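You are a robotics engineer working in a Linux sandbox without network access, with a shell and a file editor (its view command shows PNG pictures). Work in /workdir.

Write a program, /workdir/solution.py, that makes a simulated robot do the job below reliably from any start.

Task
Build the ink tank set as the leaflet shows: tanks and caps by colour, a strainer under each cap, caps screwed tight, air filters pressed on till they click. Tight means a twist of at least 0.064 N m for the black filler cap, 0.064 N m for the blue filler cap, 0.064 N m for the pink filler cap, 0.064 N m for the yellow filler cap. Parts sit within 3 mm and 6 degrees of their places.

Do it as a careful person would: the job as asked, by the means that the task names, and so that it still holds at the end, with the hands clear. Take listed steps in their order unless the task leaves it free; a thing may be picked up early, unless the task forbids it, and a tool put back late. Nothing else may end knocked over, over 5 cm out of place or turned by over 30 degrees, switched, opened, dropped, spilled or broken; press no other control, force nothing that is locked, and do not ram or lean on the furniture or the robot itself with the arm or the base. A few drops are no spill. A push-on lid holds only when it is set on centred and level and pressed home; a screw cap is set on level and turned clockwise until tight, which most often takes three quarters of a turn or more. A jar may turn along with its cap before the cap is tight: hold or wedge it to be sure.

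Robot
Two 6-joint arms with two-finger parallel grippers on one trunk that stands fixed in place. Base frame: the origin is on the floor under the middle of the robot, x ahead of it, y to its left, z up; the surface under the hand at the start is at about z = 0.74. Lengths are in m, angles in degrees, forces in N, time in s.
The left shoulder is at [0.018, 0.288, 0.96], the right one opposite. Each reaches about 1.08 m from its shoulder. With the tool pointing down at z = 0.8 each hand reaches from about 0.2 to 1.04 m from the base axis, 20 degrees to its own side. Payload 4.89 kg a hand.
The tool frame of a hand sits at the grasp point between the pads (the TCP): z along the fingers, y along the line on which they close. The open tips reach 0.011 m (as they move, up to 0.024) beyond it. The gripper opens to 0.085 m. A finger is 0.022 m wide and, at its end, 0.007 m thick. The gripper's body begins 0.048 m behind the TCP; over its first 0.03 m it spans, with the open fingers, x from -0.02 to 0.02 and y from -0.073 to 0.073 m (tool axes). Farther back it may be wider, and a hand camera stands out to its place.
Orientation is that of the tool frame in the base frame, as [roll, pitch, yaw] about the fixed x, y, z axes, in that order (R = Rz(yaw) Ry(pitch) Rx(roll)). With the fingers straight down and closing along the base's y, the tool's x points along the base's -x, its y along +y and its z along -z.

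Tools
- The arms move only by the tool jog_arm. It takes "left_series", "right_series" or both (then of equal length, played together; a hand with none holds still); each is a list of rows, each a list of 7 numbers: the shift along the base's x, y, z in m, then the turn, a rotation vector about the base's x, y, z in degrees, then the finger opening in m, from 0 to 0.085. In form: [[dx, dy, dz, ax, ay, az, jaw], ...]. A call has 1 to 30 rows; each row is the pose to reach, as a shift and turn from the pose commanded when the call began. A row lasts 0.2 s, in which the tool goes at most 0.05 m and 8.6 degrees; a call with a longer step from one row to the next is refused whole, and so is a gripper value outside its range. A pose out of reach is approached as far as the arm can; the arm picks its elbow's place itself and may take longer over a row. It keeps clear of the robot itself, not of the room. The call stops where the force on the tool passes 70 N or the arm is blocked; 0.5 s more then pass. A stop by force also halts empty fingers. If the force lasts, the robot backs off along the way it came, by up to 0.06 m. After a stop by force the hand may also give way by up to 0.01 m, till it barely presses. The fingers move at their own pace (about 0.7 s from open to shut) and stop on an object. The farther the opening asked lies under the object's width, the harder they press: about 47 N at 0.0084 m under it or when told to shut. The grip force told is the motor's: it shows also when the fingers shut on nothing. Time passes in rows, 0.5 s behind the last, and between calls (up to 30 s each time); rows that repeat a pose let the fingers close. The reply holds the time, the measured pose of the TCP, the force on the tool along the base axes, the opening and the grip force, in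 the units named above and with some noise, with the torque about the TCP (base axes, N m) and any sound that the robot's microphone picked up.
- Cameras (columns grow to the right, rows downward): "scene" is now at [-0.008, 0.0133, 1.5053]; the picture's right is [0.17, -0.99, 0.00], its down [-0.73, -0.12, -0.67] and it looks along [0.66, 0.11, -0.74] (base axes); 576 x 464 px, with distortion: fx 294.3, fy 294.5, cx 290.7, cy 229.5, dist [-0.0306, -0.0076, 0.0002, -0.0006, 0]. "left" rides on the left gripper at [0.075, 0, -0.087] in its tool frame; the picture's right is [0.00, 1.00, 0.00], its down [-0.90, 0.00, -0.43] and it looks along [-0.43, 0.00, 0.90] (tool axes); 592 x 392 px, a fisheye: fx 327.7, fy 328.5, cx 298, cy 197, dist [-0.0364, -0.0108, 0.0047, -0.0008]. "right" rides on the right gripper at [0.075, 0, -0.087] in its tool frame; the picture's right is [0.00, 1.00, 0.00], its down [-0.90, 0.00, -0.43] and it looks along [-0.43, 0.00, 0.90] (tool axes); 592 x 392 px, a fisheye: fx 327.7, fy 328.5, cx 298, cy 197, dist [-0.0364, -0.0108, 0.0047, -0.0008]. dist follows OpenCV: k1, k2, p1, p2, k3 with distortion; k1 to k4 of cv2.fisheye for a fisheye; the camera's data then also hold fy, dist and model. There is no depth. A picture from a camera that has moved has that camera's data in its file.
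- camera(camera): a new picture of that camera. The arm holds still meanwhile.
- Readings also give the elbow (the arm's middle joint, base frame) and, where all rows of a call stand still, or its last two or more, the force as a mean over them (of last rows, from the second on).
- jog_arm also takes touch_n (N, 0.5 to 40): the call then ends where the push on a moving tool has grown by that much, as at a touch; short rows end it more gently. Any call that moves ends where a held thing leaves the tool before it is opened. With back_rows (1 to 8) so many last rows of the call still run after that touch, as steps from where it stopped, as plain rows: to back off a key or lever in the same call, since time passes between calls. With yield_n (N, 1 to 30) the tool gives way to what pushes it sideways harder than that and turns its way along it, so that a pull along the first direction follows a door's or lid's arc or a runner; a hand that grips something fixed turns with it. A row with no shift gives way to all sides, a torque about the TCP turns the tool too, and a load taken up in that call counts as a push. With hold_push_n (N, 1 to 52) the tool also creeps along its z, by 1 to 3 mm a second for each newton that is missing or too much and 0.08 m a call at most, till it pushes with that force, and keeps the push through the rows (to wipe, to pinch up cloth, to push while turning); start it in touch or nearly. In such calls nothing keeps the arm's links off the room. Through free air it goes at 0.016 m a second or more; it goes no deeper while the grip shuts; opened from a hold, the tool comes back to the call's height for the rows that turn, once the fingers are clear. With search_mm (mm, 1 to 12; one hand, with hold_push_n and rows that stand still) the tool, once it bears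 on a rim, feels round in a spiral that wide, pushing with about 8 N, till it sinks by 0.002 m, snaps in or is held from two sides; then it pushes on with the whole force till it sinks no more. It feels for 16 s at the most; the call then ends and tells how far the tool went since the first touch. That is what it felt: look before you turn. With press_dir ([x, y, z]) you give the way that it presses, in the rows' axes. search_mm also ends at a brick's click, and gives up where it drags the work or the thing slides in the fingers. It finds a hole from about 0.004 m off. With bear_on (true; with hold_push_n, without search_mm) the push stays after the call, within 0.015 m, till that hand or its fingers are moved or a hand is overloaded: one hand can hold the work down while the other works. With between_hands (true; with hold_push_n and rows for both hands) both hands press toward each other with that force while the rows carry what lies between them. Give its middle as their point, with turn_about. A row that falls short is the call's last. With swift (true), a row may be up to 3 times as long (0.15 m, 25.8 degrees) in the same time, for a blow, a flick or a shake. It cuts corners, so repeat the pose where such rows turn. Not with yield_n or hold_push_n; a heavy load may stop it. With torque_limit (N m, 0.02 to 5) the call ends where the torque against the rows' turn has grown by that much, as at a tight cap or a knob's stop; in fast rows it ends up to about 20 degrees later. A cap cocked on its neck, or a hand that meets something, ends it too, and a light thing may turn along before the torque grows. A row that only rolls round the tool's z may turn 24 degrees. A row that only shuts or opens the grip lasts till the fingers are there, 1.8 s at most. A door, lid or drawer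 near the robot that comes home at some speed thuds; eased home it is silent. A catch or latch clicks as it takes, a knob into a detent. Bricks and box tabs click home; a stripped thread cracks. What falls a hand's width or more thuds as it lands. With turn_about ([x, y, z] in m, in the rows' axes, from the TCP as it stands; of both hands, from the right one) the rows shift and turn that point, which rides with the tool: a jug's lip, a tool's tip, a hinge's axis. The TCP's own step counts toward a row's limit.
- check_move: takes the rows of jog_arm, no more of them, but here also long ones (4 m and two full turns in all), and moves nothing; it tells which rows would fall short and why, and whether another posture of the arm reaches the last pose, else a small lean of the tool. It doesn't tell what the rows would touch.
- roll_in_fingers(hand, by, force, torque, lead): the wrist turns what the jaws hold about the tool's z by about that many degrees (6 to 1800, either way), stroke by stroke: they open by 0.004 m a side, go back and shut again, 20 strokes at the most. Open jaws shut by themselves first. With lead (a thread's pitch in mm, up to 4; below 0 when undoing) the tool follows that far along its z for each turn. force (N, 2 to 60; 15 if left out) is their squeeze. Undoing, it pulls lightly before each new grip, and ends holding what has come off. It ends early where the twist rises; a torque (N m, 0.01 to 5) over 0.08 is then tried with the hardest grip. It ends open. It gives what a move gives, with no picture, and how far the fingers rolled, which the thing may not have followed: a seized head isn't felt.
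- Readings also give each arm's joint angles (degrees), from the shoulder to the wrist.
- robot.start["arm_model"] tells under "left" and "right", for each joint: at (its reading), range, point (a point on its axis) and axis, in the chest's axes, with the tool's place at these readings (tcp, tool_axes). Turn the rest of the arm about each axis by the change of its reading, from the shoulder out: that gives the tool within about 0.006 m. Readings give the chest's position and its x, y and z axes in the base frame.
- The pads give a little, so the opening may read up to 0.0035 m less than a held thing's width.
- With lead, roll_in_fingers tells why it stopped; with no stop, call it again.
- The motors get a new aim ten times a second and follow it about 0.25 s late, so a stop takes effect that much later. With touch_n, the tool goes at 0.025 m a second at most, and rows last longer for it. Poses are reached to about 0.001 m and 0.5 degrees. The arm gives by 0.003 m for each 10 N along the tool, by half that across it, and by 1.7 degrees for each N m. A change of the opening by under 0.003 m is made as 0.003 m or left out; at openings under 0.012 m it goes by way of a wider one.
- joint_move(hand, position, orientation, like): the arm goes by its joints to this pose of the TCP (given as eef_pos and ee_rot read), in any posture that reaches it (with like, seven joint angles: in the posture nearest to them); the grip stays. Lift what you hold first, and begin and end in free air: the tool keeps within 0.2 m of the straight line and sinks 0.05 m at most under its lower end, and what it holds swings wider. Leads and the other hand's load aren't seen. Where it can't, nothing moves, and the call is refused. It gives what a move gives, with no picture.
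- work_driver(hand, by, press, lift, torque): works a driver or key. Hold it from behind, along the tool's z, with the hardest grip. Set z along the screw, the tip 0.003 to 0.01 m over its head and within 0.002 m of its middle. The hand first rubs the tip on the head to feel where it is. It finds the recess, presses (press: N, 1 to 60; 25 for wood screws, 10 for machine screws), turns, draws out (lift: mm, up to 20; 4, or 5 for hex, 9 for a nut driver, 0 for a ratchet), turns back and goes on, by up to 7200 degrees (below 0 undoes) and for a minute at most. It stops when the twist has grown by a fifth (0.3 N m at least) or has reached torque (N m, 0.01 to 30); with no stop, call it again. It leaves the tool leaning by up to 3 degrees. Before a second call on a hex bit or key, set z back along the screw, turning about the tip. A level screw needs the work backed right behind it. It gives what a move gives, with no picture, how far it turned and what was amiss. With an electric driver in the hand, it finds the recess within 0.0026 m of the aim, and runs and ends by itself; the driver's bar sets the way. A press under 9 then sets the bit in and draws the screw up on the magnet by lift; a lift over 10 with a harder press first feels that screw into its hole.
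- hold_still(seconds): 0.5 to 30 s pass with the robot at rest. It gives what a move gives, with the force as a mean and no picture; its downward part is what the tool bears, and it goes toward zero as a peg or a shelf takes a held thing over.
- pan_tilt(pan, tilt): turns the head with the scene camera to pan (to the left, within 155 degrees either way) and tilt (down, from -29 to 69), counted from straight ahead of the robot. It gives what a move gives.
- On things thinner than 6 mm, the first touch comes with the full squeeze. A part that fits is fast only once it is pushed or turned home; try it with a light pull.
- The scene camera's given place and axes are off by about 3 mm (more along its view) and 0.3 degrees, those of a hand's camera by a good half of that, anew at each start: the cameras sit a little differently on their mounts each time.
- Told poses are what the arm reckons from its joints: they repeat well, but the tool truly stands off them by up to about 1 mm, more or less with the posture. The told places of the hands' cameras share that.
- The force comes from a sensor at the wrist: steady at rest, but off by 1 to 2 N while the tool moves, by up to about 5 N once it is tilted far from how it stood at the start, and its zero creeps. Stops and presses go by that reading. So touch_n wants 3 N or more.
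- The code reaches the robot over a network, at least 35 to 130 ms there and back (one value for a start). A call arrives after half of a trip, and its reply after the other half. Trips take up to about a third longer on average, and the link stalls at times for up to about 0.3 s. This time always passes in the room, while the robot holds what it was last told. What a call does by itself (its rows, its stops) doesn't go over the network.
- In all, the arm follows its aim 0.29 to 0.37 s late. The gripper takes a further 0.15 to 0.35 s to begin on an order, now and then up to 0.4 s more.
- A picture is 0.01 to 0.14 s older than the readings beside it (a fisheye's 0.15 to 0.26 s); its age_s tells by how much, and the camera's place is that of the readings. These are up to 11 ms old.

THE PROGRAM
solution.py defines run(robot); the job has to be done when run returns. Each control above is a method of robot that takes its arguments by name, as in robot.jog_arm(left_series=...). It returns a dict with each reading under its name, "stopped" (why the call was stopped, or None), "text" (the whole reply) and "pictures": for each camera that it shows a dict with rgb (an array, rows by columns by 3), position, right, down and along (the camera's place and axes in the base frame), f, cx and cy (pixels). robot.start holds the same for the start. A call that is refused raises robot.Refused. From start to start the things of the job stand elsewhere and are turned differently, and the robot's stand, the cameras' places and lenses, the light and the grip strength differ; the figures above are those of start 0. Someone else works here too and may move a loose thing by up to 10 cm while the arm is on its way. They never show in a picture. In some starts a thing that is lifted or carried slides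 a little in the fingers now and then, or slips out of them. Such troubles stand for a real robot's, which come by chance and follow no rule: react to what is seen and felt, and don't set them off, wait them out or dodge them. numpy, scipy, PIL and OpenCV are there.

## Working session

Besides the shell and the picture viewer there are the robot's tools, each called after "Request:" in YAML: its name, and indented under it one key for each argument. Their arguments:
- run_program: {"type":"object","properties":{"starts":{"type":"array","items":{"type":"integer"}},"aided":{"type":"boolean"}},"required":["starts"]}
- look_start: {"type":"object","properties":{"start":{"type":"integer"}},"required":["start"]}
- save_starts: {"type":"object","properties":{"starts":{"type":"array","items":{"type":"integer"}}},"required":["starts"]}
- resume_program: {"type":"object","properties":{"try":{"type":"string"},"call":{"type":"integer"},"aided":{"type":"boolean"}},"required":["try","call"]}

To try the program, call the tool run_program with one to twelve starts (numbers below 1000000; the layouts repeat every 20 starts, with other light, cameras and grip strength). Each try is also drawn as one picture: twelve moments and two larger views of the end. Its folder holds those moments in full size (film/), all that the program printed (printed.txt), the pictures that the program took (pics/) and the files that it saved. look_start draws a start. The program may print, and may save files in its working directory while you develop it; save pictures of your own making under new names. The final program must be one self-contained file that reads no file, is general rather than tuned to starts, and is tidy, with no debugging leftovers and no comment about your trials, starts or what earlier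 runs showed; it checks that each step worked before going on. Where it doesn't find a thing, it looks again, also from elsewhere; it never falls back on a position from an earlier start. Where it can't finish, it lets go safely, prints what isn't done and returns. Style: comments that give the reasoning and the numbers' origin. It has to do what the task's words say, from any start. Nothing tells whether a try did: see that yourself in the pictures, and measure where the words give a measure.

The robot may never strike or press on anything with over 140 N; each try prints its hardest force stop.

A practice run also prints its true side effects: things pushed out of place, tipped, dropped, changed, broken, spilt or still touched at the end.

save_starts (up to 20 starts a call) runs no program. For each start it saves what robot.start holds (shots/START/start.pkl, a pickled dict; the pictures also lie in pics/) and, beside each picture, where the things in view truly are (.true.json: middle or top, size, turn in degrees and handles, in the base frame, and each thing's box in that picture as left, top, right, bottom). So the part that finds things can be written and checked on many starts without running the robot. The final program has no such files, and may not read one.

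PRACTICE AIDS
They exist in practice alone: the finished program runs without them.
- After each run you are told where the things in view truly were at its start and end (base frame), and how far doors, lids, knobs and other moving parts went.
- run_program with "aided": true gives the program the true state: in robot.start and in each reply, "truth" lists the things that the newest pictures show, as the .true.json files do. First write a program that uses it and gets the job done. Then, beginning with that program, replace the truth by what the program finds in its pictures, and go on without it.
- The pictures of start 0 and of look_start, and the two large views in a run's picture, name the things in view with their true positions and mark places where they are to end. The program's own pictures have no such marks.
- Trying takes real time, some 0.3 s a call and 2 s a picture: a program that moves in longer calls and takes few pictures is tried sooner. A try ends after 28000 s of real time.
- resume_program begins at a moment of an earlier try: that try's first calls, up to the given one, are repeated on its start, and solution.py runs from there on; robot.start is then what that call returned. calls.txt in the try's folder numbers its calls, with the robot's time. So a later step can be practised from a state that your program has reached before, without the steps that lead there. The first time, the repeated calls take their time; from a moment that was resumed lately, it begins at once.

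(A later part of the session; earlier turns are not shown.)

```bash
cd /workdir && cat src/40_views.py src/50_search.py
```

```text
# ---------------------------------------------------------------- pictures

WOOD = np.array([195.0, 155.0, 100.0], np.float32)    # every picture is scaled to this table colour


def table_colour(rgb):
    """The table fills much of every picture, so it serves as the white balance card."""
    r, g, b = (rgb[::4, ::4].reshape(-1, 3) + 1).T
    tan = (r > 70) & (np.abs(g / r - 0.79) < 0.1) & (np.abs(b / r - 0.52) < 0.16)
    return np.median(np.stack([r, g, b], 1)[tan], 0) if tan.mean() > 0.03 else WOOD


def colour_shares(rgb):
    """How well (0 to 1) each pixel has each colour. The limits lie between the table's ratios
    (green / red 0.79, blue / red 0.51) and the parts', as they show in light and shade."""
    def rising(value, low, high):
        return np.clip((value - low) / (high - low), 0, 1)

    r, g, b = np.moveaxis(rgb + 4, -1, 0)
    top = np.maximum(np.maximum(r, g), b)
    neutral = rising(np.minimum(np.minimum(r, g), b) / top, 0.60, 0.70)
    lit = rising(top, 45, 65)
    shares = {
        "yellow": rising(b / g, 0.56, 0.44) * rising(g / r, 0.66, 0.73) * rising(g / r, 1.12, 1.02)
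        * rising(top, 90, 120),
        "orange": rising(g / r, 0.73, 0.67) * rising(b / g, 0.9, 0.78) * rising(top, 80, 110),
        "pink": rising(g / r, 0.68, 0.56) * rising(b / g, 0.9, 1.1) * lit,
        "blue": rising(b / r, 1.25, 1.6) * rising(b / g, 0.9, 1.05) * lit,
        "green": rising(g / r, 1.0, 1.15) * rising(b / g, 0.92, 0.82) * rising(top, 25, 40),
        "white": neutral * rising(top, 125, 160),
        "grey": rising(b / r, 0.78, 0.88) * rising(b / r, 1.4, 1.25) * rising(g / r, 0.8, 0.88)
        * rising(top, 88, 104) * rising(top, 215, 185),
        "black": np.maximum(neutral * rising(top, 120, 100), rising(top, 72, 55)),
        "table": rising(np.abs(g / r - 0.79), 0.1, 0.06) * rising(np.abs(b / r - 0.5), 0.17, 0.12)
        * rising(top, 70, 90),
    }
    shares["brown"] = rising(g / r, 0.74, 0.70) * rising(b / g, 0.9, 0.78) * lit
    return shares


def told_pose(picture):
    pose = shift(*picture["position"])
    axes = np.stack([picture["right"], picture["down"], picture["along"]], 1)
    pose[:3, :3] = Rotation.from_matrix(axes).as_matrix()
    return pose


class View:
    """One picture with its camera's pose. `cover` lists the (shape, pose)s of the fingers and
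    their load, which hide part of it."""

    def __init__(self, picture, pose, cover=()):
        self.rgb = picture["rgb"].astype(np.float32)
        self.pose = pose
        self.focal = np.array([picture["f"], picture.get("fy", picture["f"])])
        self.centre = np.array([picture["cx"], picture["cy"]])
        self.dist = np.array(picture["dist"], float)
        self.fisheye = picture["model"] == "fisheye"
        self.cover = list(cover)
        self.rgb *= WOOD / table_colour(self.rgb)
        self.colours = colour_shares(cv2.GaussianBlur(self.rgb, (0, 0), 0.7))

    @property
    def eye(self):
        return self.pose[:3, 3]

    def pixels(self, points, camera=None):
        x, y, z = np.moveaxis(carry(inv(self.pose if camera is None else camera), points), -1, 0)
        k = self.dist
        if self.fisheye:
            r = np.maximum(np.hypot(x, y), 1e-9)
            angle = np.minimum(np.arctan2(r, z), 1.4)
            a2 = angle * angle
            scale = angle * (1 + a2 * (k[0] + a2 * (k[1] + a2 * (k[2] + a2 * k[3])))) / r
            u, v = x * scale, y * scale
        else:
            a, b = (np.clip(c / np.maximum(z, 1e-6), -1.4, 1.4) for c in (x, y))
            r2 = a * a + b * b
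            scale = 1 + r2 * (k[0] + r2 * (k[1] + r2 * k[4]))
            u = a * scale + 2 * k[2] * a * b + k[3] * (r2 + 2 * a * a)
            v = b * scale + 2 * k[3] * a * b + k[2] * (r2 + 2 * b * b)
        return np.stack([u, v], -1) * self.focal + self.centre

    def rays(self, pixels):
        matrix = np.eye(3)
        matrix[[0, 1], [0, 1]], matrix[:2, 2] = self.focal, self.centre
        undo = cv2.fisheye.undistortPoints if self.fisheye else cv2.undistortPoints
        flat = undo(np.array(pixels, float).reshape(-1, 1, 2), matrix, self.dist)[:, 0]
        return unit(np.c_[flat, np.ones(len(flat))] @ self.pose[:3, :3].T)

    def on_level(self, pixels, z):
        rays = self.rays(pixels)
        return self.eye + rays * ((z - self.eye[2]) / np.minimum(rays[:, 2:], -1e-3))

    def sample(self, image, pixels):
        grid = np.asarray(pixels, np.float32)
        grid = grid[None] if grid.ndim == 2 else grid
        out = cv2.remap(image, grid, None, cv2.INTER_LINEAR, borderMode=cv2.BORDER_REPLICATE)
        return out[0] if np.ndim(pixels) == 2 else out

    def shows(self, points, others=()):
        """Which points are in the picture and not behind the fingers or the (shape, pose)s."""
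        pixels = self.pixels(points)
        size = np.array(self.rgb.shape[1::-1])
        seen = ((pixels > 4) & (pixels < size - 5)).all(-1)
        if self.fisheye:
            seen &= norm(pixels - self.centre) < 0.98 * self.focal[0]   # its corners are black
        for shape, pose in [*others, *self.cover]:
            eye = carry(inv(pose), self.eye)
            sight = carry(inv(pose), points) - eye
            seen &= first_hit(shape, eye, unit(sight))[0] > norm(sight) - 0.3 * MM
        return seen


# The mix of red, green and blue in which each colour stands out above all that lies round it.
STANDS_OUT = {
    "black": (-0.45, -0.45, -0.1), "white": (-0.15, 0.15, 1.0), "label": (0.33, 0.34, 0.33),
    "grey": (-0.8, 0.0, 1.0), "yellow": (0.3, 0.6, -1.0), "pink": (0.7, -1.0, 0.3),
    "blue": (-1.0, 0.2, 0.8), "green": (-1.0, 1.0, 0.0), "orange": (1.0, -0.7, -0.5),
    "mesh": (-0.8, 0.0, 1.0), "paper": (-0.15, 0.15, 1.0), "brown": (0.6, -1.0, -0.2),
}


def expected_edges(view, shape, pose, others=()):
    """The outline points of a part that should show in the view: in the part's frame, in
    pixels, their outward normals in the picture, and their colour mixes."""
    eye = carry(inv(pose), view.eye)
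    drawn = [k for k, piece in enumerate(shape) if piece.edge in STANDS_OUT]
    outlines = [shape[k].outline(eye) for k in drawn]
    owner = np.repeat(drawn, [len(outline[0]) for outline in outlines])
    points, tangents, outward = joined(outlines)
    across = unit(np.cross(tangents, points - eye))
    across *= np.sign((across * outward).sum(1))[:, None]
    colours = np.array([piece.colour for piece in shape] + [""])
    flat = np.array([piece.flat for piece in shape])[owner]
    keep = view.shows(carry(pose, points), others)
    # A mark has to be in sight on both sides of its rim. A solid has to be the first thing met
    # just inside its outline, with nothing nearer or of its own colour just outside.
    for side in (-1, 1):
        sight = points + side * MM * np.where(flat[:, None], 0.8 * outward, 0.6 * across) - eye
        distance, met = first_hit(shape, eye, unit(sight))
        solid = met == owner if side < 0 else (
            (colours[met] != colours[owner]) & (distance > norm(sight) - 2 * MM))
        keep &= np.where(flat, distance > norm(sight) - 0.3 * MM, solid)
    mixes = np.array([STANDS_OUT.get(piece.edge, (0, 0, 0)) for piece in shape])[owner[keep]]
    points, tangents, across = points[keep], tangents[keep], across[keep]
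    pixels = view.pixels(carry(pose, points))
    along = view.pixels(carry(pose, points + 0.1 * MM * tangents)) - pixels
    normals = unit(along[:, ::-1] * [1, -1])
    out = view.pixels(carry(pose, points + 0.1 * MM * across)) - pixels
    return points, pixels, normals * np.sign((normals * out).sum(1))[:, None], mixes


def find_edges(view, pixels, normals, mixes, reach):
    """Along each normal, within `reach` pixels: where the colour falls off most steeply, and
    by how much (grey levels over two pixels)."""
    if not len(pixels):
        return np.zeros(0), np.zeros(0)
    steps = np.arange(-2 * reach - 3, 2 * reach + 4) / 2
    line = pixels[:, None] + steps[:, None] * normals[:, None]
    beside = normals[:, None, ::-1] * [1, -1]
    rgb = sum(view.sample(view.rgb, line + k * beside) for k in (-1, 0, 1)) / 3
    profile = np.einsum("nsc,nc->ns", rgb, mixes)
    fall, steps = profile[:, :-4] - profile[:, 4:], steps[2:-2]
    middle = fall[:, 1:-1]
    peaks = np.where((middle >= fall[:, :-2]) & (middle >= fall[:, 2:]), middle, 0)
    best = (peaks * (1 - 0.4 * (steps[1:-1] / reach) ** 2)).argmax(1)      # the nearer the better
    rows = np.arange(len(best))
    a, b, c = (fall[rows, best + k] for k in range(3))
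    fraction = np.clip((a - c) / np.minimum(2 * (a - 2 * b + c), -1e-6), -0.5, 0.5)
    return steps[best + 1] + fraction / 2, peaks[rows, best]


EDGE_CONTRAST = 10     # grey levels; wood grain and picture noise stay below this
EDGE_NOISE = 1.5       # pixels; counted generously, since neighbouring points err together


class Fit:
    """A part's pose fitted to its outline in one or more views.

    `freedom` is how far it may be from the first guess, along and about its own axes (mm and
    degrees). With `mount_freedom` the camera's mounting is fitted along with it. `score` is the
    share of the outline that was found within a pixel of its place."""

    def __init__(self, views, shape, pose, freedom, reaches=(8, 5, 3, 2, 2), others=(),
                 mount_freedom=(0,) * 6):
        spread = np.array([*freedom, *mount_freedom], float)
        free = np.flatnonzero(spread)
        state = np.zeros(12)
        cameras = [view.pose for view in views]

        def misses(state, matches):
            moved = nudged(pose, state[:6])
            return np.concatenate([
                ((view.pixels(carry(moved, points), nudged(camera, state[6:])) - found)
                 * normals).sum(1)
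                for view, camera, (points, found, normals) in zip(views, cameras, matches)])

        self.score, self.count = 0.0, 0
        for reach in reaches:
            matches, strengths = [], []
            for view in views:
                points, pixels, normals, mixes = expected_edges(
                    view, shape, nudged(pose, state[:6]), others)
                offsets, strength = find_edges(view, pixels, normals, mixes, reach)
                matches.append((points, pixels + offsets[:, None] * normals, normals))
                strengths.append(strength)
            trust = np.clip(np.concatenate(strengths) / EDGE_CONTRAST - 1, 0, 1)
            if trust.sum() < 8:
                self.score = 0.0
                break
            miss = misses(state, matches)
            slope = np.stack([(misses(state + 0.01 * np.eye(12)[k], matches) - miss) / 0.01
                              for k in free], 1) * spread[free]
            for width in (reach, reach / 2, reach / 4, reach / 4):      # ever stricter on strays
                weight = trust / (1 + (miss / width) ** 2) ** 2 / EDGE_NOISE ** 2
                step = -np.linalg.solve(slope.T @ (slope * weight[:, None]) + np.eye(len(free)),
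                                        slope.T @ (miss * weight) + state[free] / spread[free])
                state[free] += step * spread[free]
                miss = miss + slope @ step
            for view, camera in zip(views, cameras):
                view.pose = nudged(camera, state[6:])
            self.count = len(miss)
            self.score = float(np.mean((trust > 0) & (np.abs(miss) < 1.0)))
        self.pose, self.step = nudged(pose, state[:6]), state[:6]
        self.mount = nudged(np.eye(4), state[6:])


# ---------------------------------------------------------------- finding a part in a picture

WORKPLACE = np.array([[0.25, -0.65], [1.25, 0.95]])       # x, y bounds of the table, with room


def free_pixels(view, others, level):
    """The share of each pixel that sees down to that level, past the fingers and known things."""
    height, width = view.rgb.shape[:2]
    pixels = np.stack(np.meshgrid(np.arange(0.5, width, 2), np.arange(0.5, height, 2)), -1)
    spots = view.on_level(pixels.reshape(-1, 2), level)
    free = view.shows(spots, others) & in_workplace(spots, 0.2)
    return cv2.resize(free.reshape(pixels.shape[:2]).astype(np.float32), (width, height))


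def in_workplace(spots, margin=0.0):
    return ((spots[:, :2] > WORKPLACE[0] - margin) & (spots[:, :2] < WORKPLACE[1] + margin)).all(1)


class Matcher:
    """Compares a part, painted in its colours, with the picture round one pixel."""

    SIZE, SLACK = 26, 9      # the painted patch's radius and how far it is slid, in cells

    def __init__(self, view, part, pixel, free, floor):
        self.view, self.part, self.pixel, self.floor = view, part, pixel, floor
        distance = norm(view.on_level([pixel], floor + part.anchor[2])[0] - view.eye)
        radius = norm(part.corners - part.anchor).max() * view.focal[0] / distance
        self.cell = (1.15 * radius + 4) / self.SIZE
        steps = np.arange(-self.SIZE - self.SLACK, self.SIZE + self.SLACK + 1) * self.cell
        grid = pixel + np.stack(np.meshgrid(steps, steps), -1)
        inner = grid[self.SLACK:-self.SLACK, self.SLACK:-self.SLACK]
        self.rays = view.rays(inner.reshape(-1, 2)).reshape(*inner.shape[:2], 3)
        self.free = view.sample(free, grid)
        self.names = np.array([piece.colour or "any" for piece in part.shape] + [""])
        self.shares = {}
        for colour in set(self.names) & {"paper", *view.colours}:
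            image = view.colours["white" if colour == "paper" else colour]
            image = cv2.blur(image, (max(1, round(self.cell)),) * 2)
            self.shares[colour] = view.sample(image, grid) * self.free

    def placed(self, rest, yaw, pixel):
        pose = standing((0, 0), yaw, self.floor) @ rest
        anchor = carry(pose, self.part.anchor)
        return shift(*(self.view.on_level([pixel], anchor[2])[0] - anchor)) @ pose

    def match(self, rest, yaw):
        """The best overlap (0 to 1) of each colour's painted and seen area, and its pixel."""
        def summed(image, mask):
            return np.maximum(cv2.matchTemplate(image, mask.astype(np.float32), cv2.TM_CCORR), 0)

        pose = self.placed(rest, yaw, self.pixel)
        met = first_hit(self.part.shape, carry(inv(pose), self.view.eye), self.rays @ pose[:3, :3])[1]
        painted = self.names[met]
        halo = ndimage.binary_dilation(met >= 0, iterations=5) & (painted != "any")
        total = weights = telling = 1e-6
        for colour, share in self.shares.items():
            own = painted == colour
            if own.sum() > 3:
                area = summed(self.free, own)
                overlap = summed(share, own) / (area + summed(share, halo & ~own) + 1)
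                total, weights = total + overlap * np.sqrt(area), weights + np.sqrt(area)
                if colour == self.part.colour or colour == "paper":
                    telling = overlap
        in_view = summed(self.free, met >= 0) / max((met >= 0).sum(), 1)
        score = np.sqrt(telling * total / np.maximum(weights, 1)) * np.minimum(in_view / 0.75, 1)
        row, column = np.unravel_index(score.argmax(), score.shape)
        return score[row, column], self.pixel + (np.array([column, row]) - self.SLACK) * self.cell


def colour_patches(view, part, free, floor, near):
    """The middles of the patches that have the part's colour and aren't far too small for it."""
    least = {"holder": 2500, "plate": 2000, "rack": 1000, "leaflet": 10000}.get(part.kind, 60)  # mm2
    mask = (view.colours[part.colour] * free > 0.5).astype(np.uint8)
    if least > 100:
        mask = cv2.morphologyEx(mask, cv2.MORPH_OPEN, np.ones((3, 3), np.uint8))
    _, _, stats, middles = cv2.connectedComponentsWithStats(mask)
    if len(middles) < 2:
        return []
    spots = view.on_level(middles[1:], floor + part.anchor[2])
    areas = stats[1:, cv2.CC_STAT_AREA] * (norm(spots - view.eye) / view.focal[0] / MM) ** 2
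    good = (areas > least) & in_workplace(spots)
    if near is not None:
        good &= norm(spots[:, :2] - near[:2]) < 0.2
    return middles[1:][good][np.argsort(-areas[good])][:12]


def search(view, part, others, rests, floor, near):
    """Where the part may be in the view: a list of (quality, pose). The quality is the overlap
    of the colours times the share of the outline that was found."""
    # A strainer's head may stand over the rack, which must not mask it.
    free = free_pixels(view, others, floor + (COLLAR + 1 if part.kind == "strainer" else 1) * MM)
    found = []
    for pixel in colour_patches(view, part, free, floor, near):
        matcher = Matcher(view, part, pixel, free, floor)
        for rest in rests:
            spins = part.is_round and abs(rest[2, 2]) > 0.99
            trials = sorted(((*matcher.match(rest, yaw), yaw)
                             for yaw in ([0] if spins else range(0, 360, 15))), key=lambda t: -t[0])
            # Much looks alike from both ends: the outline has to decide between them.
            turned = [t for t in trials if abs(wrap(t[2] - trials[0][2])) > 150]
            for overlap, spot, yaw in trials[:1] + turned[:part.kind not in ("tank", "rack")]:
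                if overlap < 0.3:
                    continue
                for step in (6, 3, 1.5):
                    closer = Matcher(view, part, spot, free, floor)
                    overlap, spot, yaw = max(
                        ((*closer.match(rest, yaw + k * step), yaw + k * step)
                         for k in ([0] if spins else (-1, 0, 1))), key=lambda t: t[0])
                pose = closer.placed(rest, yaw, spot)
                fit = Fit([view], part.shape, pose, resting_freedom(part, pose), (5, 3, 2, 2), others)
                found.append((float(overlap) * fit.score, fit.pose))
    return found


def resting_freedom(part, pose):
    """A resting part may be off along the table and about the vertical, and hardly otherwise."""
    vertical = np.abs(pose[2, :3]) > 0.8
    freedom = np.r_[np.where(vertical, 0.3, 6.0), np.where(vertical, 6.0, 0.3)]
    if part.is_round:
        freedom[5] = 0
    return freedom
```

```bash
cd /workdir && cat src/55_bench.py src/60_hand.py
```

```text
# ---------------------------------------------------------------- what is known of the table

class Bench:
    """All the things on the table, with their poses as far as they are known."""

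    def __init__(self):
        self.leaflet, self.rack, self.stand = make_leaflet(), make_rack(), make_stand()
        self.holder, self.plate = make_holder(), make_plate()
        self.tanks = [make_tank(ink) for ink in INKS]
        self.caps = [make_cap(ink) for ink in INKS]
        self.strainers = [make_strainer() for _ in INKS]
        self.filters = [make_filter() for _ in INKS]
        # Each group is masked before the next is sought: the leaflet shows parts, necks look like
        # caps, and any tank has black print.
        self.groups = [[self.leaflet], [self.holder], [self.plate],
                       *([tank] for tank in self.tanks[::-1]), [self.rack],
                       *([cap] for cap in self.caps[::-1]), self.strainers, self.filters]
        self.parts = [part for group in self.groups for part in group] + [self.stand]
        self.carried = None
        self.seen_at = []       # where things have stood, so where the table is

    def known(self, *but):
        return [part for part in self.parts if part.pose is not None and part not in but]

    def others(self, *but):
        return [(part.shape, part.pose) for part in self.known(*but)]

    def fitted(self):
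        return [part for part in self.parts if part.seat is not None]

    def gaps(self, points, *but):
        """Each point's distance from the things. The leaflet is known less well, by 15 mm."""
        return np.min([np.ones(len(points))] + [part.gaps(points) - (part is self.leaflet) * 15 * MM
                                                for part in self.known(*but)], 0)

    def whole_set(self):
        """The holder with all that is fitted, as one part."""
        shape = self.holder.shape + [Shifted(piece, part.seat[:3, 3])
                                     for part in self.fitted() for piece in part.shape]
        if self.plate.seat is None:
            return Part("holder", "holder", shape, "black", (0, 0, 20), [np.eye(4)])
        return Part("holder", "holder", shape, "grey", (0, 0, PLATE_TOP), [np.eye(4)])

    def put(self, part, pose):
        """Note a pose, or with None that it isn't known. Fitted parts go with the holder."""
        if pose is not None:
            part.trace = pose[:3, 3]
            if part is self.holder:
                pose = standing(part.trace, yaw_of(pose))
        part.pose = pose
        if part is self.holder:
            for fitted in self.fitted():
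                self.put(fitted, None if pose is None else pose @ fitted.seat)

    def confirm(self, part, view):
        """Whether the view shows the part within a few mm of its pose, which is then corrected."""
        shape, own = part.shape, [part]
        if part is self.holder:
            shape, own = self.whole_set().shape, [part, *self.fitted()]
        fit = Fit([view], shape, part.pose, resting_freedom(part, part.pose), others=self.others(*own))
        if fit.count < 20 or fit.score < (0.4 if part is self.holder else 0.55):
            return False
        self.put(part, fit.pose)
        return True

    def locate(self, views, fallen=False, only=None):
        """Seek the missing things in the views, or `only` one kind near its trace; with
        `fallen`, however they may lie."""
        for group in self.groups:
            wanted = [part for part in group if part.pose is None and part.seat is None
                      and part is not self.carried and only in (None, part)]
            if not wanted:
                continue
            part = self.whole_set() if wanted[0] is self.holder else wanted[0]
            rests = part.rests if fallen else part.rests[:1]
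            floors = [TABLE]
            if fallen and part.is_round and self.plate.seat is not None:
                floors.append(TABLE + PLATE_TOP * MM)
            usable = [view for view in views if view.fisheye or part is self.leaflet]
            others, near = self.others(), only and only.trace
            sightings = [[found for floor in floors
                          for found in search(view, part, others, rests, floor, near)]
                         for view in usable]
            for pose in self.believed(part, usable, sightings):
                if wanted and self.has_room(part, pose):
                    self.put(wanted.pop(0), pose)
                    self.seen_at.append(pose[:2, 3])
            if part is self.plate and part.pose is not None and self.stand.pose is None:
                self.stand.pose = standing(part.trace, yaw_of(part.pose))

    def believed(self, part, views, sightings):
        """The sighted poses, those first that the views agree on best. A view that has a pose in
        full sight and doesn't show the part there counts against it."""
        others, ranked = self.others(), []
        for quality, pose in itertools.chain(*sightings):
            votes, weights = [], []
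            for view, seen in zip(views, sightings):
                vote = max([q for q, other in seen if alike(part, pose, other)], default=0.0)
                clear = view.shows(carry(pose, part.corners), others).mean() > 0.9
                votes.append(vote)
                weights.append((vote > 0 or clear) / norm(view.eye - pose[:3, 3]) ** 2)
            support = np.average(votes, weights=weights) if quality > 0 else 0.0
            if quality > 0.25 and support > 0.17:
                ranked.append((support + 0.2 * quality, pose))
        return [pose for _, pose in sorted(ranked, key=lambda r: -r[0])]

    def has_room(self, part, pose):
        """Whether the part could be there: not in another thing, and if raised, on the plate."""
        middle = carry(pose, [part.corners.mean(0)])
        if part.is_round and middle[0, 2] > TABLE + PLATE_TOP * MM \
                and (self.plate.pose is None or self.plate.gaps(middle)[0] > 0.02):
            return False
        return all(other.gaps(middle)[0] > 4 * MM for other in self.known(self.rack, self.stand))


def alike(part, a, b):
    """Whether two sightings from different places can be of the same thing lying the same way."""
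    reach, axis = 0.012 + 0.06 * part.radius, 2 if part.is_round or part.kind == "leaflet" else 0
    cosine = a[:3, axis] @ b[:3, axis]
    return (norm(a[:3, 3] - b[:3, 3]) < reach and abs(a[2, 3] - b[2, 3]) < 6 * MM
            and (abs(cosine) if part.kind == "rack" else cosine) > 0.9)


# ---------------------------------------------------------------- moving a hand

DOWN = np.diag([-1.0, 1.0, -1.0, 1.0])     # the tool pointing down, its camera toward the robot
OPEN = 0.085
GIVE = np.array([0.15, 0.15, 0.3]) * MM    # how far the arm gives for each newton


class Setback(Exception):
    """A step didn't work. The part in work is looked at afresh and tried again."""


def tool_at(point, yaw=0.0, pitch=0.0):
    """A tool pose; `pitch` swings the fingers forward, away from the camera's side."""
    return shift(*point) @ turn(z=yaw) @ turn(y=-pitch) @ DOWN


def tool_yaw(tool):
    return np.degrees(np.arctan2(-tool[0, 1], tool[1, 1]))


def tool_lean(tool):
    return 180 - lean_of(tool)


def raised(pose, height):
    return shift(z=height) @ pose


def at_height(pose, z):
    return raised(pose, z - pose[2, 3])


class Hand:
    """One arm with its gripper and camera. The arm's sizes are those of robot.start["arm_model"]:
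    links of 0.425 and 0.392 m, a wrist 0.133 m to the side, 0.1 m out and 0.242 m to the TCP.

    `aim` is the commanded pose and `load` the part in the fingers. `held` and `mount` are the
    poses of that part and of the camera in the tool's frame."""

    def __init__(self, robot, name, readings):
        self.robot, self.name, self.readings = robot, name, readings
        self.side = 1 if name == "left" else -1
        self.base = np.array([0.06, 0.42 * self.side, 0.96])
        self.home = tool_at([0.47, 0.6 * self.side, 1.08])     # out of the other arm's way
        self.aim, self.jaw = self.pose, OPEN
        self.mount = self.load = self.held = None
        self.calibrated = False
        self.sounds = []

    def reading(self, key):
        return self.readings[f"{self.name}_{key}"]

    @property
    def pose(self):
        pose = shift(*self.reading("eef_pos"))
        pose[:3, :3] = Rotation.from_euler("xyz", self.reading("ee_rot"), degrees=True).as_matrix()
        return pose

    @property
    def force(self):
        return np.array(self.reading("contact_force"))

    @property
    def twist(self):
        """The torque about the vertical, above 0 against a clockwise turn."""
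        return self.reading("ft_torque")[2]

    @property
    def grips_something(self):
        return self.reading("gripper_width") > self.jaw + 1.5 * MM and self.reading("grasp_force") > 5

    def call(self, tool, **arguments):
        reply = getattr(self.robot, tool)(**arguments)
        self.readings.update(reply)
        if reply.get("heard"):
            self.sounds.append(str(reply["heard"]))
        return reply

    def heading(self, tool):
        """The direction in which the arm points when the tool has this pose."""
        x, y, _ = carry(tool, [0, 0, -0.242]) - self.base
        return np.degrees(np.arctan2(y, x) + self.side * np.arcsin(min(0.133 / np.hypot(x, y), 1)))

    def roll(self, tool):
        """The last joint's angle, which has to stay within 175 degrees."""
        return wrap(tool_yaw(tool) - self.heading(tool))

    def wrist(self, tool):
        """The middles of the wrist's joints, from the tool to the forearm's end."""
        heading = np.radians(self.heading(tool))
        sideways = np.array([-np.sin(heading), np.cos(heading), 0])
        last = carry(tool, [0, 0, -0.242])
        middle = last - 0.1 * unit(np.cross(tool[:3, 2], sideways))
        return np.array([last, middle, middle - sideways * ((middle - self.base) @ sideways)])

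    def stretch(self, tool):
        """How far the arm is stretched beyond 0.803 m, at which the elbow is still well bent."""
        return norm(self.wrist(tool)[2] - self.base) - 0.803

    def reaches(self, tool):
        """Within reach, and not so far across that it would meet the other arm at rest."""
        return (-0.55 < self.stretch(tool) <= 0 and abs(self.roll(tool)) < 168
                and tool[1, 3] * self.side > -0.28)

    def path(self, start, goal, pace=0.045):
        """The poses of the rows from start to goal, turning the way that the last joint allows."""
        yaws = tool_yaw(start), tool_yaw(goal)
        swing = self.roll(goal) - self.roll(start) + wrap(self.heading(goal) - self.heading(start))
        tilts = [turn_between(DOWN, turn(z=-yaw) @ pose) for yaw, pose in zip(yaws, (start, goal))]
        way = goal[:3, 3] - start[:3, 3]
        count = int(max(norm(way) / pace, np.hypot(swing, norm(tilts[1] - tilts[0])) / 8)) + 1
        return [shift(*start[:3, 3] + way * s) @ turn(z=yaws[0] + swing * s)
                @ turn(*tilts[0] + (tilts[1] - tilts[0]) * s) @ DOWN
                for s in np.arange(1, count + 1) / count]

    def follow(self, poses, **options):
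        """Play poses as rows, 30 a call. Returns why the hand was stopped, if it was."""
        for first in range(0, len(poses), 30):
            chunk = poses[first:first + 30]
            rows = [[*map(float, pose[:3, 3] - self.aim[:3, 3]),
                     *map(float, turn_between(self.aim, pose)), float(self.jaw)] for pose in chunk]
            stopped = self.call("jog_arm", **{self.name + "_series": rows}, **options)["stopped"]
            if not stopped:
                self.reckon(chunk[-1])
                continue
            if "row's line" in stopped:
                self.reckon(min(chunk, key=lambda pose: norm(pose[:3, 3] - self.pose[:3, 3])))
            else:
                self.aim = self.pose
            return stopped
        return None

    def reckon(self, expected):
        """Rows count from the commanded pose, which isn't told. The joints move in steps of about
        1 mm or 0.5 degrees, so a smaller miss says little about it; a larger one is believed."""
        give = np.where(np.abs(self.force) > 3, self.force, 0) * GIVE
        miss = self.pose[:3, 3] - give - expected[:3, 3]
        twist = turn_between(expected, self.pose)
        self.aim = turn(*twist * np.where(np.abs(twist) > 0.8, 1, 0.2)) @ expected
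        self.aim[:3, 3] = expected[:3, 3] + miss * np.where(np.abs(miss) > 1.2 * MM, 1, 0.2)

    def move(self, *goals, pace=0.045, rest=0, **options):
        poses = [self.aim]
        for goal in goals:
            poses += self.path(poses[-1], goal, pace)
        return self.follow(poses[1:] + poses[-1:] * rest, **options)

    def go(self, *goals, **options):
        """A move that must arrive, with its load."""
        stopped = self.move(*goals, **options)
        if self.load and not self.grips_something:
            raise Setback(f"the {self.load.name} slipped out of the fingers")
        if stopped or norm(self.pose[:3, 3] - goals[-1][:3, 3]) > 8 * MM:
            raise Setback(f"the {self.name} hand didn't get there: {stopped or 'out of reach'}")

    def set_jaw(self, opening):
        self.jaw = float(np.clip(opening, 0, OPEN))
        self.follow([self.aim] * 3)

    def spin(self, angle, step=22, **options):
        """Roll the tool clockwise, by `step` degrees a row at most."""
        angles = np.linspace(0, angle, int(abs(angle) / step) + 2)[1:]
        return self.follow([self.aim @ turn(z=angle) for angle in angles], **options)

    def ease(self):
        """Take back a push that is still commanded, or the hand would sink once it lets go."""
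        if self.force[2] > 2.5:
            self.move(raised(self.aim, self.force[2] * GIVE[2]))

    def look(self):
        picture = self.call("camera", camera=self.name)["pictures"][self.name]
        if self.mount is None:
            self.mount = inv(self.pose) @ told_pose(picture)
        fingers = gripper_shape(self.reading("gripper_width"))
        return View(picture, self.pose @ self.mount, [(fingers, self.pose)])
```

```bash
cd /workdir && cat src/70_plans.py
```

```text
# ---------------------------------------------------------------- planning grips and ways

CLEAR = TABLE + 0.128      # 11 mm over the tallest thing but the leaflet: a cap not yet screwed down
ROOM = -2.5 * MM           # the least room for the hand, whose model is oversized
STEEPEST = 58              # degrees that the tool may lean before the wrist comes near the things

Grip = namedtuple("Grip", "hand tool width")       # `tool` is the tool's pose in the part's frame


def open_for(width):
    return width + 12 * MM


def lowest_tip(tool, width):
    return carry(tool, [[x, 0, tip_reach(width)] for x in (-0.011, 0.011)])[:, 2].min()


def grips_on(part, hand, pitches):
    """The grips that close level across the part's axis, with the tips off what it lies on."""
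    way = part.way
    floor = part.heights.min() if part.is_round else TABLE
    for yaw, pitch in itertools.product(range(0, 360, 15 if part.is_round else 90), pitches):
        width = way.widths[yaw % 180 != 0] * MM
        if open_for(width) > OPEN:
            continue
        tool = part.pose @ tool_at([0, 0, way.grip * MM], yaw, pitch) \
            @ shift(z=way.bite * MM - tip_reach(width))
        if abs(tool[2, 1]) < 0.12 and tool_lean(tool) < STEEPEST:
            tool = raised(tool, max(0, floor + 1.8 * MM - lowest_tip(tool, width)))
            yield Grip(hand, inv(part.pose) @ tool, width)


def over(part, tool, width):
    """The tool pose raised until the tips are 10 mm above the part."""
    return raised(tool, part.heights.max() + 10 * MM - lowest_tip(tool, width))


def room_for(bench, hand, tool, width, *but):
    """How near the open hand and its wrist (joints of 60 mm radius) come to other things."""
    points = carry(tool, hand_points(round(open_for(width), 3)))
    if not hand.reaches(tool) or points[:, 2].min() < TABLE + ROOM:
        return -np.inf
    return min(bench.gaps(points, *but).min(), bench.gaps(hand.wrist(tool), *but).min() - 0.06)


def ranked_grips(bench, part, grips):
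    """The grips that can be made, best first: with 8 mm of room, little lean and little roll."""
    ranked = []
    for grip in grips:
        tool = part.pose @ grip.tool
        if grip.hand.reaches(over(part, tool, grip.width)):
            room = room_for(bench, grip.hand, tool, grip.width, part)
            if room > ROOM:
                ranked.append((-min(room / MM, 8) + tool_lean(tool) / 8
                               + abs(grip.hand.roll(tool)) / 60, grip))
    return [grip for _, grip in sorted(ranked, key=lambda r: r[0])]


def free_spots(bench, part, near):
    """Spots among those where things have stood that have room round them, best first."""
    stood = np.array(bench.seen_at)
    grid = np.stack(np.meshgrid(*[np.arange(low, high, 0.02) for low, high
                                  in zip(stood.min(0), stood.max(0))]), -1).reshape(-1, 2)
    grid = grid[Delaunay(stood).find_simplex(grid) >= 0]
    reach = norm(part.corners[:, :2]).max()
    room = bench.gaps(np.c_[grid, np.full(len(grid), TABLE + 3 * MM)], part) - reach
    cost = 0.15 * norm(grid - near[:2]) - np.minimum(room, 0.06)
    return [grid[k] for k in np.argsort(cost) if room[k] > 15 * MM]


def aloft(hand, tool):
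    """The pose raised until hand and load pass over all things, and drawn back into reach."""
    low = lowest_tip(tool, hand.jaw)
    if hand.load:
        low = min(low, carry(tool @ hand.held, hand.load.corners)[:, 2].min())
    tool = raised(tool, max(0, CLEAR - low))
    while hand.stretch(tool) > 0:
        tool = shift(*unit((hand.base - tool[:3, 3])[:2]) * 3 * MM) @ tool
    return tool


def route(bench, hand, goal):
    """The poses from above the hand to above the goal, drawn toward the robot as far as it takes
    to keep off the leaflet, which is too tall to pass over."""
    def room(tool):
        if bench.leaflet.pose is None:
            return np.inf
        points = carry(tool, hand_points(OPEN)[::5])
        if hand.load:
            points = np.r_[points, carry(tool @ hand.held, hand.load.corners)]
        return bench.leaflet.gaps(points).min()

    start, end = aloft(hand, hand.aim), aloft(hand, goal)
    wanted = min(0.04, room(start), room(end)) - 5 * MM
    for back in (0, 0.04, 0.08, 0.12, 0.18, 0.24):
        stops = [start, shift(-back) @ start, shift(-back) @ end, end] if back else [start, end]
        poses = [aloft(hand, pose) for a, b in zip(stops, stops[1:]) for pose in hand.path(a, b)]
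        if min(map(room, poses)) > wanted:
            break
    return [start] + poses
```

```bash
cd /workdir && cat src/80_handling.py
```

```text
# ---------------------------------------------------------------- finding, taking, setting down

# Tool places (x, y, z) and pitches from which the hand cameras together see the whole table.
FAR, NEAR = (0.73, 1.10, -21), (0.56, 1.06, -10)
IN_FINGERS = (3, 0.6, 3, 0.5, 8, 0.5)      # how a part can slide between the pads (mm, degrees)


def slides(bite):
    """Larger moves of a part between the pads, in the tool's frame: along them and about them."""
    pads = shift(z=tip_reach(0) - bite)
    return [shift(x * MM, 0, z * MM) @ pads @ turn(y=tilt) @ inv(pads)
            for (x, z), tilt in itertools.product(((0, 0), (0, 6), (-6, 0), (6, 0)), (0, -15, 15))]


class Handler:
    """Moves things about with either hand, one at a time."""

    def __init__(self, robot):
        self.robot, self.bench = robot, Bench()
        readings = dict(robot.start)
        self.left, self.right = self.hands = [Hand(robot, name, readings) for name in ("left", "right")]
        self.reference = None

    def travel(self, hand, goal):
        """Go up, across over all things, and down by feel. The other arm gets out of the way."""
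        for other in self.hands:
            if other is not hand and norm(other.aim[:3, 3] - other.home[:3, 3]) > 0.1:
                other.go(*route(self.bench, other, other.home))
        poses = route(self.bench, hand, goal)
        if norm(poses[-1][:3, 3] - goal[:3, 3]) < 2 * MM:
            hand.go(*poses, rest=2)
        else:
            hand.go(*poses)
            hand.go(goal, pace=0.005, touch_n=6, rest=1)

    def look(self, hand):
        """A picture, in which the part in the fingers is measured in case it has slid. A single
        picture tells its distance badly, so only a clear change since the grip is believed."""
        view = hand.look()
        if hand.load:
            fit = self.fit_in_fingers(hand, view, self.reference)
            if fit.score < 0.5:
                fit = max([fit] + [self.fit_in_fingers(hand, view, slide @ self.reference)
                                   for slide in slides(hand.load.way.bite * MM)],
                          key=lambda other: other.score - 0.15 * (other is not fit))
            then, now = (view.pixels(carry(pose, hand.load.corners))
                         for pose in (hand.pose @ self.reference, fit.pose))
            if fit.score > 0.4 and np.median(norm(now - then)) > 1.5:
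                slide = inv(hand.pose) @ fit.pose @ inv(self.reference)
                hand.held, self.reference = slide @ hand.held, slide @ self.reference
            view.cover.append((hand.load.shape, hand.pose @ hand.held))
        return view

    @staticmethod
    def fit_in_fingers(hand, view, held):
        across = abs(held[1, 1]) > 0.7      # whether the jaws close along the part's y or its x
        freedom = np.array(IN_FINGERS)[[0, 1, 2, 3, 4, 5] if across else [1, 0, 2, 4, 3, 5]]
        return Fit([view], hand.load.shape, hand.pose @ held, freedom, (12, 8, 5, 3, 2, 2))

    def survey(self, afresh=False):
        """Picture the whole table and seek all that is missing; `afresh`, all that is loose too."""
        views = []
        for hand, y, (x, z, pitch) in ((self.left, 0.55, FAR), (self.left, 0.55, NEAR),
                                       (self.right, -0.25, NEAR), (self.right, -0.25, FAR),
                                       (self.left, 0.12, NEAR), (self.left, 0.12, FAR)):
            if not hand.load:
                hand.jaw = OPEN
            self.travel(hand, aloft(hand, tool_at([x, y, z], 0, pitch)))
            views.append(self.look(hand))
            if hand is self.right and len(views) == 3 and self.bench.leaflet.pose is None:
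                picture = self.robot.camera(camera="scene")["pictures"]["scene"]
                views.append(View(picture, told_pose(picture)))
        if afresh:
            for part in self.bench.known(self.bench.leaflet, self.bench.stand, *self.bench.fitted()):
                self.bench.put(part, None)
        self.bench.locate(views, fallen=afresh)

    def find(self, part):
        """Look for a part round its trace from three sides, and then all over the table."""
        if part.trace is not None:
            hand = next((hand for hand in self.hands if hand.load),
                        self.left if part.trace[1] > -0.05 else self.right)
            views = []
            for swing in (0, 70, -70):
                spot = tool_at([*part.trace[:2], 1.0])
                tool = tool_at(spot[:3, 3], hand.heading(spot) + swing, -15)
                if not hand.load:
                    hand.jaw = OPEN
                self.travel(hand, aloft(hand, tool))
                views.append(self.look(hand))
                self.bench.locate(views, fallen=True, only=part)
                if part.pose is not None:
                    return
        self.survey(afresh=True)
        if part.pose is None:
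            raise Setback(f"the {part.name} can't be found")

    def sight(self, part, view):
        """Correct a part's pose by a close picture. It must be within 12 mm of where it was."""
        before = part.pose
        if self.bench.confirm(part, view):
            return
        self.bench.put(part, None)
        self.bench.locate([view], fallen=True, only=part)
        if part.pose is None or not alike(part, before, part.pose):
            raise Setback(f"the {part.name} isn't where it was")

    def calibrate(self, hand):
        """Find how the camera sits on its mount. Rolling the wrist over the holder moves no other
        joint, so whatever the three pictures disagree on comes from the mount."""
        holder, views = self.bench.holder, []
        centre = aloft(hand, tool_at(holder.pose[:3, 3]))
        for roll in (-100, 0, 100):
            if views:
                hand.spin(hand.roll(hand.aim) - roll)
                hand.go(hand.aim, rest=1)
            else:
                self.travel(hand, tool_at(centre[:3, 3], hand.heading(centre) + roll))
            views.append(hand.look())
            self.sight(holder, views[-1])
        fit = Fit(views, self.bench.whole_set().shape, holder.pose, (6, 6, 0.5, 0.1, 0.1, 3),
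                  others=self.bench.others(holder, *self.bench.fitted()),
                  mount_freedom=(2, 2, 2.5, 0.2, 0.2, 0.2))
        if fit.score < 0.4:
            raise Setback("the camera couldn't be calibrated")
        hand.mount, hand.calibrated = hand.mount @ fit.mount, True
        self.bench.put(holder, fit.pose)

    def pick(self, part, grip):
        """Look at the part from just above, take it, and note how it sits in the fingers."""
        hand, bench = grip.hand, self.bench
        hand.jaw = open_for(grip.width)
        self.travel(hand, over(part, part.pose @ grip.tool, grip.width))
        before = part.pose
        self.sight(part, hand.look())
        if part.is_round and abs(before[2, 2]) > 0.9:
            bench.put(part, shift(*part.trace - before[:3, 3]) @ before)
        tool = part.pose @ grip.tool
        if room_for(bench, hand, tool, grip.width, part) < ROOM:
            raise Setback(f"the {part.name} needs another grip")
        hand.go(over(part, tool, grip.width))
        hand.go(tool, pace=0.004, touch_n=5)
        hand.set_jaw(grip.width - part.way.squeeze * MM)
        if not hand.grips_something or abs(hand.reading("gripper_width") - grip.width) > 3.5 * MM:
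            raise Setback(f"the fingers didn't close on the {part.name}")
        if part.is_round and part.upright:
            part.pose = standing(part.trace, tool_yaw(hand.pose), part.trace[2])
        hand.load, hand.held, bench.carried = part, inv(hand.pose) @ part.pose, part
        hand.held[1, 3] -= carry(hand.held, UP * part.way.grip * MM)[1]     # the jaws centre it
        # The picture gives the line of sight to it, and its support the place on that line.
        view = hand.look()
        fit = self.fit_in_fingers(hand, view, hand.held)
        self.reference = hand.held
        if fit.score > 0.4:
            middle = part.corners.mean(0)
            spot = view.on_level([view.pixels(carry(fit.pose, middle))], carry(part.pose, middle)[2])
            self.reference = inv(hand.pose) @ fit.pose
            hand.held = shift(*carry(inv(hand.pose), spot[0]) - carry(hand.held, middle)) @ hand.held
            if not part.is_round:
                hand.held = hand.held @ turn(*fit.step[3:] * np.abs(part.pose[2, :3]))
        lifted = over(part, tool, grip.width)
        bench.put(part, None)
        hand.go(lifted, pace=0.012)

    def let_go(self, hand):
        if hand.load:
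            self.bench.put(hand.load, hand.pose @ hand.held)
        hand.load = self.bench.carried = None
        hand.ease()
        hand.set_jaw(open_for(hand.reading("gripper_width")))

    def rise(self, hand):
        hand.go(aloft(hand, hand.aim), pace=0.025)

    def places_for(self, part, hand, held, width, near):
        """Free poses on the table in which a hand can leave the part as nearly upright as the
        tool's lean allows, within easy reach of the left hand."""
        for rest in [np.eye(4)] + part.rests[:0:-1]:
            if tool_lean(rest @ inv(held)) > STEEPEST or lean_of(rest) > 135:
                continue
            for spot in free_spots(self.bench, part, near):
                down = tool_at([*spot, CLEAR])
                if not self.left.reaches(shift(0.03) @ down) or spot[1] < -0.15:
                    continue
                for swing in (0, 180, 90, -90):
                    pose = standing(spot, hand.heading(down) + swing - tool_yaw(rest @ inv(held))) @ rest
                    body = carry(pose, part.corners)
                    if room_for(self.bench, hand, pose @ inv(held), width, part) > 2 * MM \
                            and self.bench.gaps(body, part).min() > 15 * MM:
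                        yield pose
                        break

    def set_down(self, hand):
        """Leave the load on a spot that a picture shows to be bare table."""
        part, taken = hand.load, []
        width = hand.reading("gripper_width")
        for pose in self.places_for(part, hand, hand.held, width, self.bench.holder.trace):
            if any(norm(pose[:3, 3] - spot) < 0.06 for spot in taken):
                continue
            self.travel(hand, aloft(hand, pose @ inv(hand.held)))
            view = self.look(hand)
            ring = np.concatenate([circle_points(pose[:3, 3], radius)[0]
                                   for radius in np.arange(5 * MM, part.radius + 0.015, 5 * MM)])
            ring[:, 2] = TABLE
            pixels = view.pixels(ring[view.shows(ring, self.bench.others())])
            if len(pixels) and view.sample(view.colours["table"], pixels).mean() < 0.9:
                taken.append(pose[:3, 3])
                continue
            tool = pose @ inv(hand.held)
            self.travel(hand, raised(tool, 10 * MM))
            hand.move(raised(tool, -8 * MM), pace=0.0012, touch_n=4)
            self.let_go(hand)
            self.bench.put(part, pose)
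            self.rise(hand)
            return
        raise Setback(f"there is no free spot for the {part.name}")

    def relocate(self, part):
        """Bring a part that is out of reach, hemmed in or fallen to where it can be taken well.
        A fallen part is gripped aslant, so that the hand's swing to the other side rights it."""
        pitches = (0, -20, 20, -35, 35) if part.upright else (-45, 45, -55, 55, -35, 35, -135, 135)
        grips = [grip for hand in self.hands for grip in grips_on(part, hand, pitches)]
        for grip in ranked_grips(self.bench, part, grips):
            places = self.places_for(part, grip.hand, inv(grip.tool), grip.width, part.trace)
            if next(places, None) is not None:
                self.pick(part, grip)
                self.set_down(grip.hand)
                return
        self.bench.put(part, None)
        raise Setback(f"no hand can get at the {part.name}")
```

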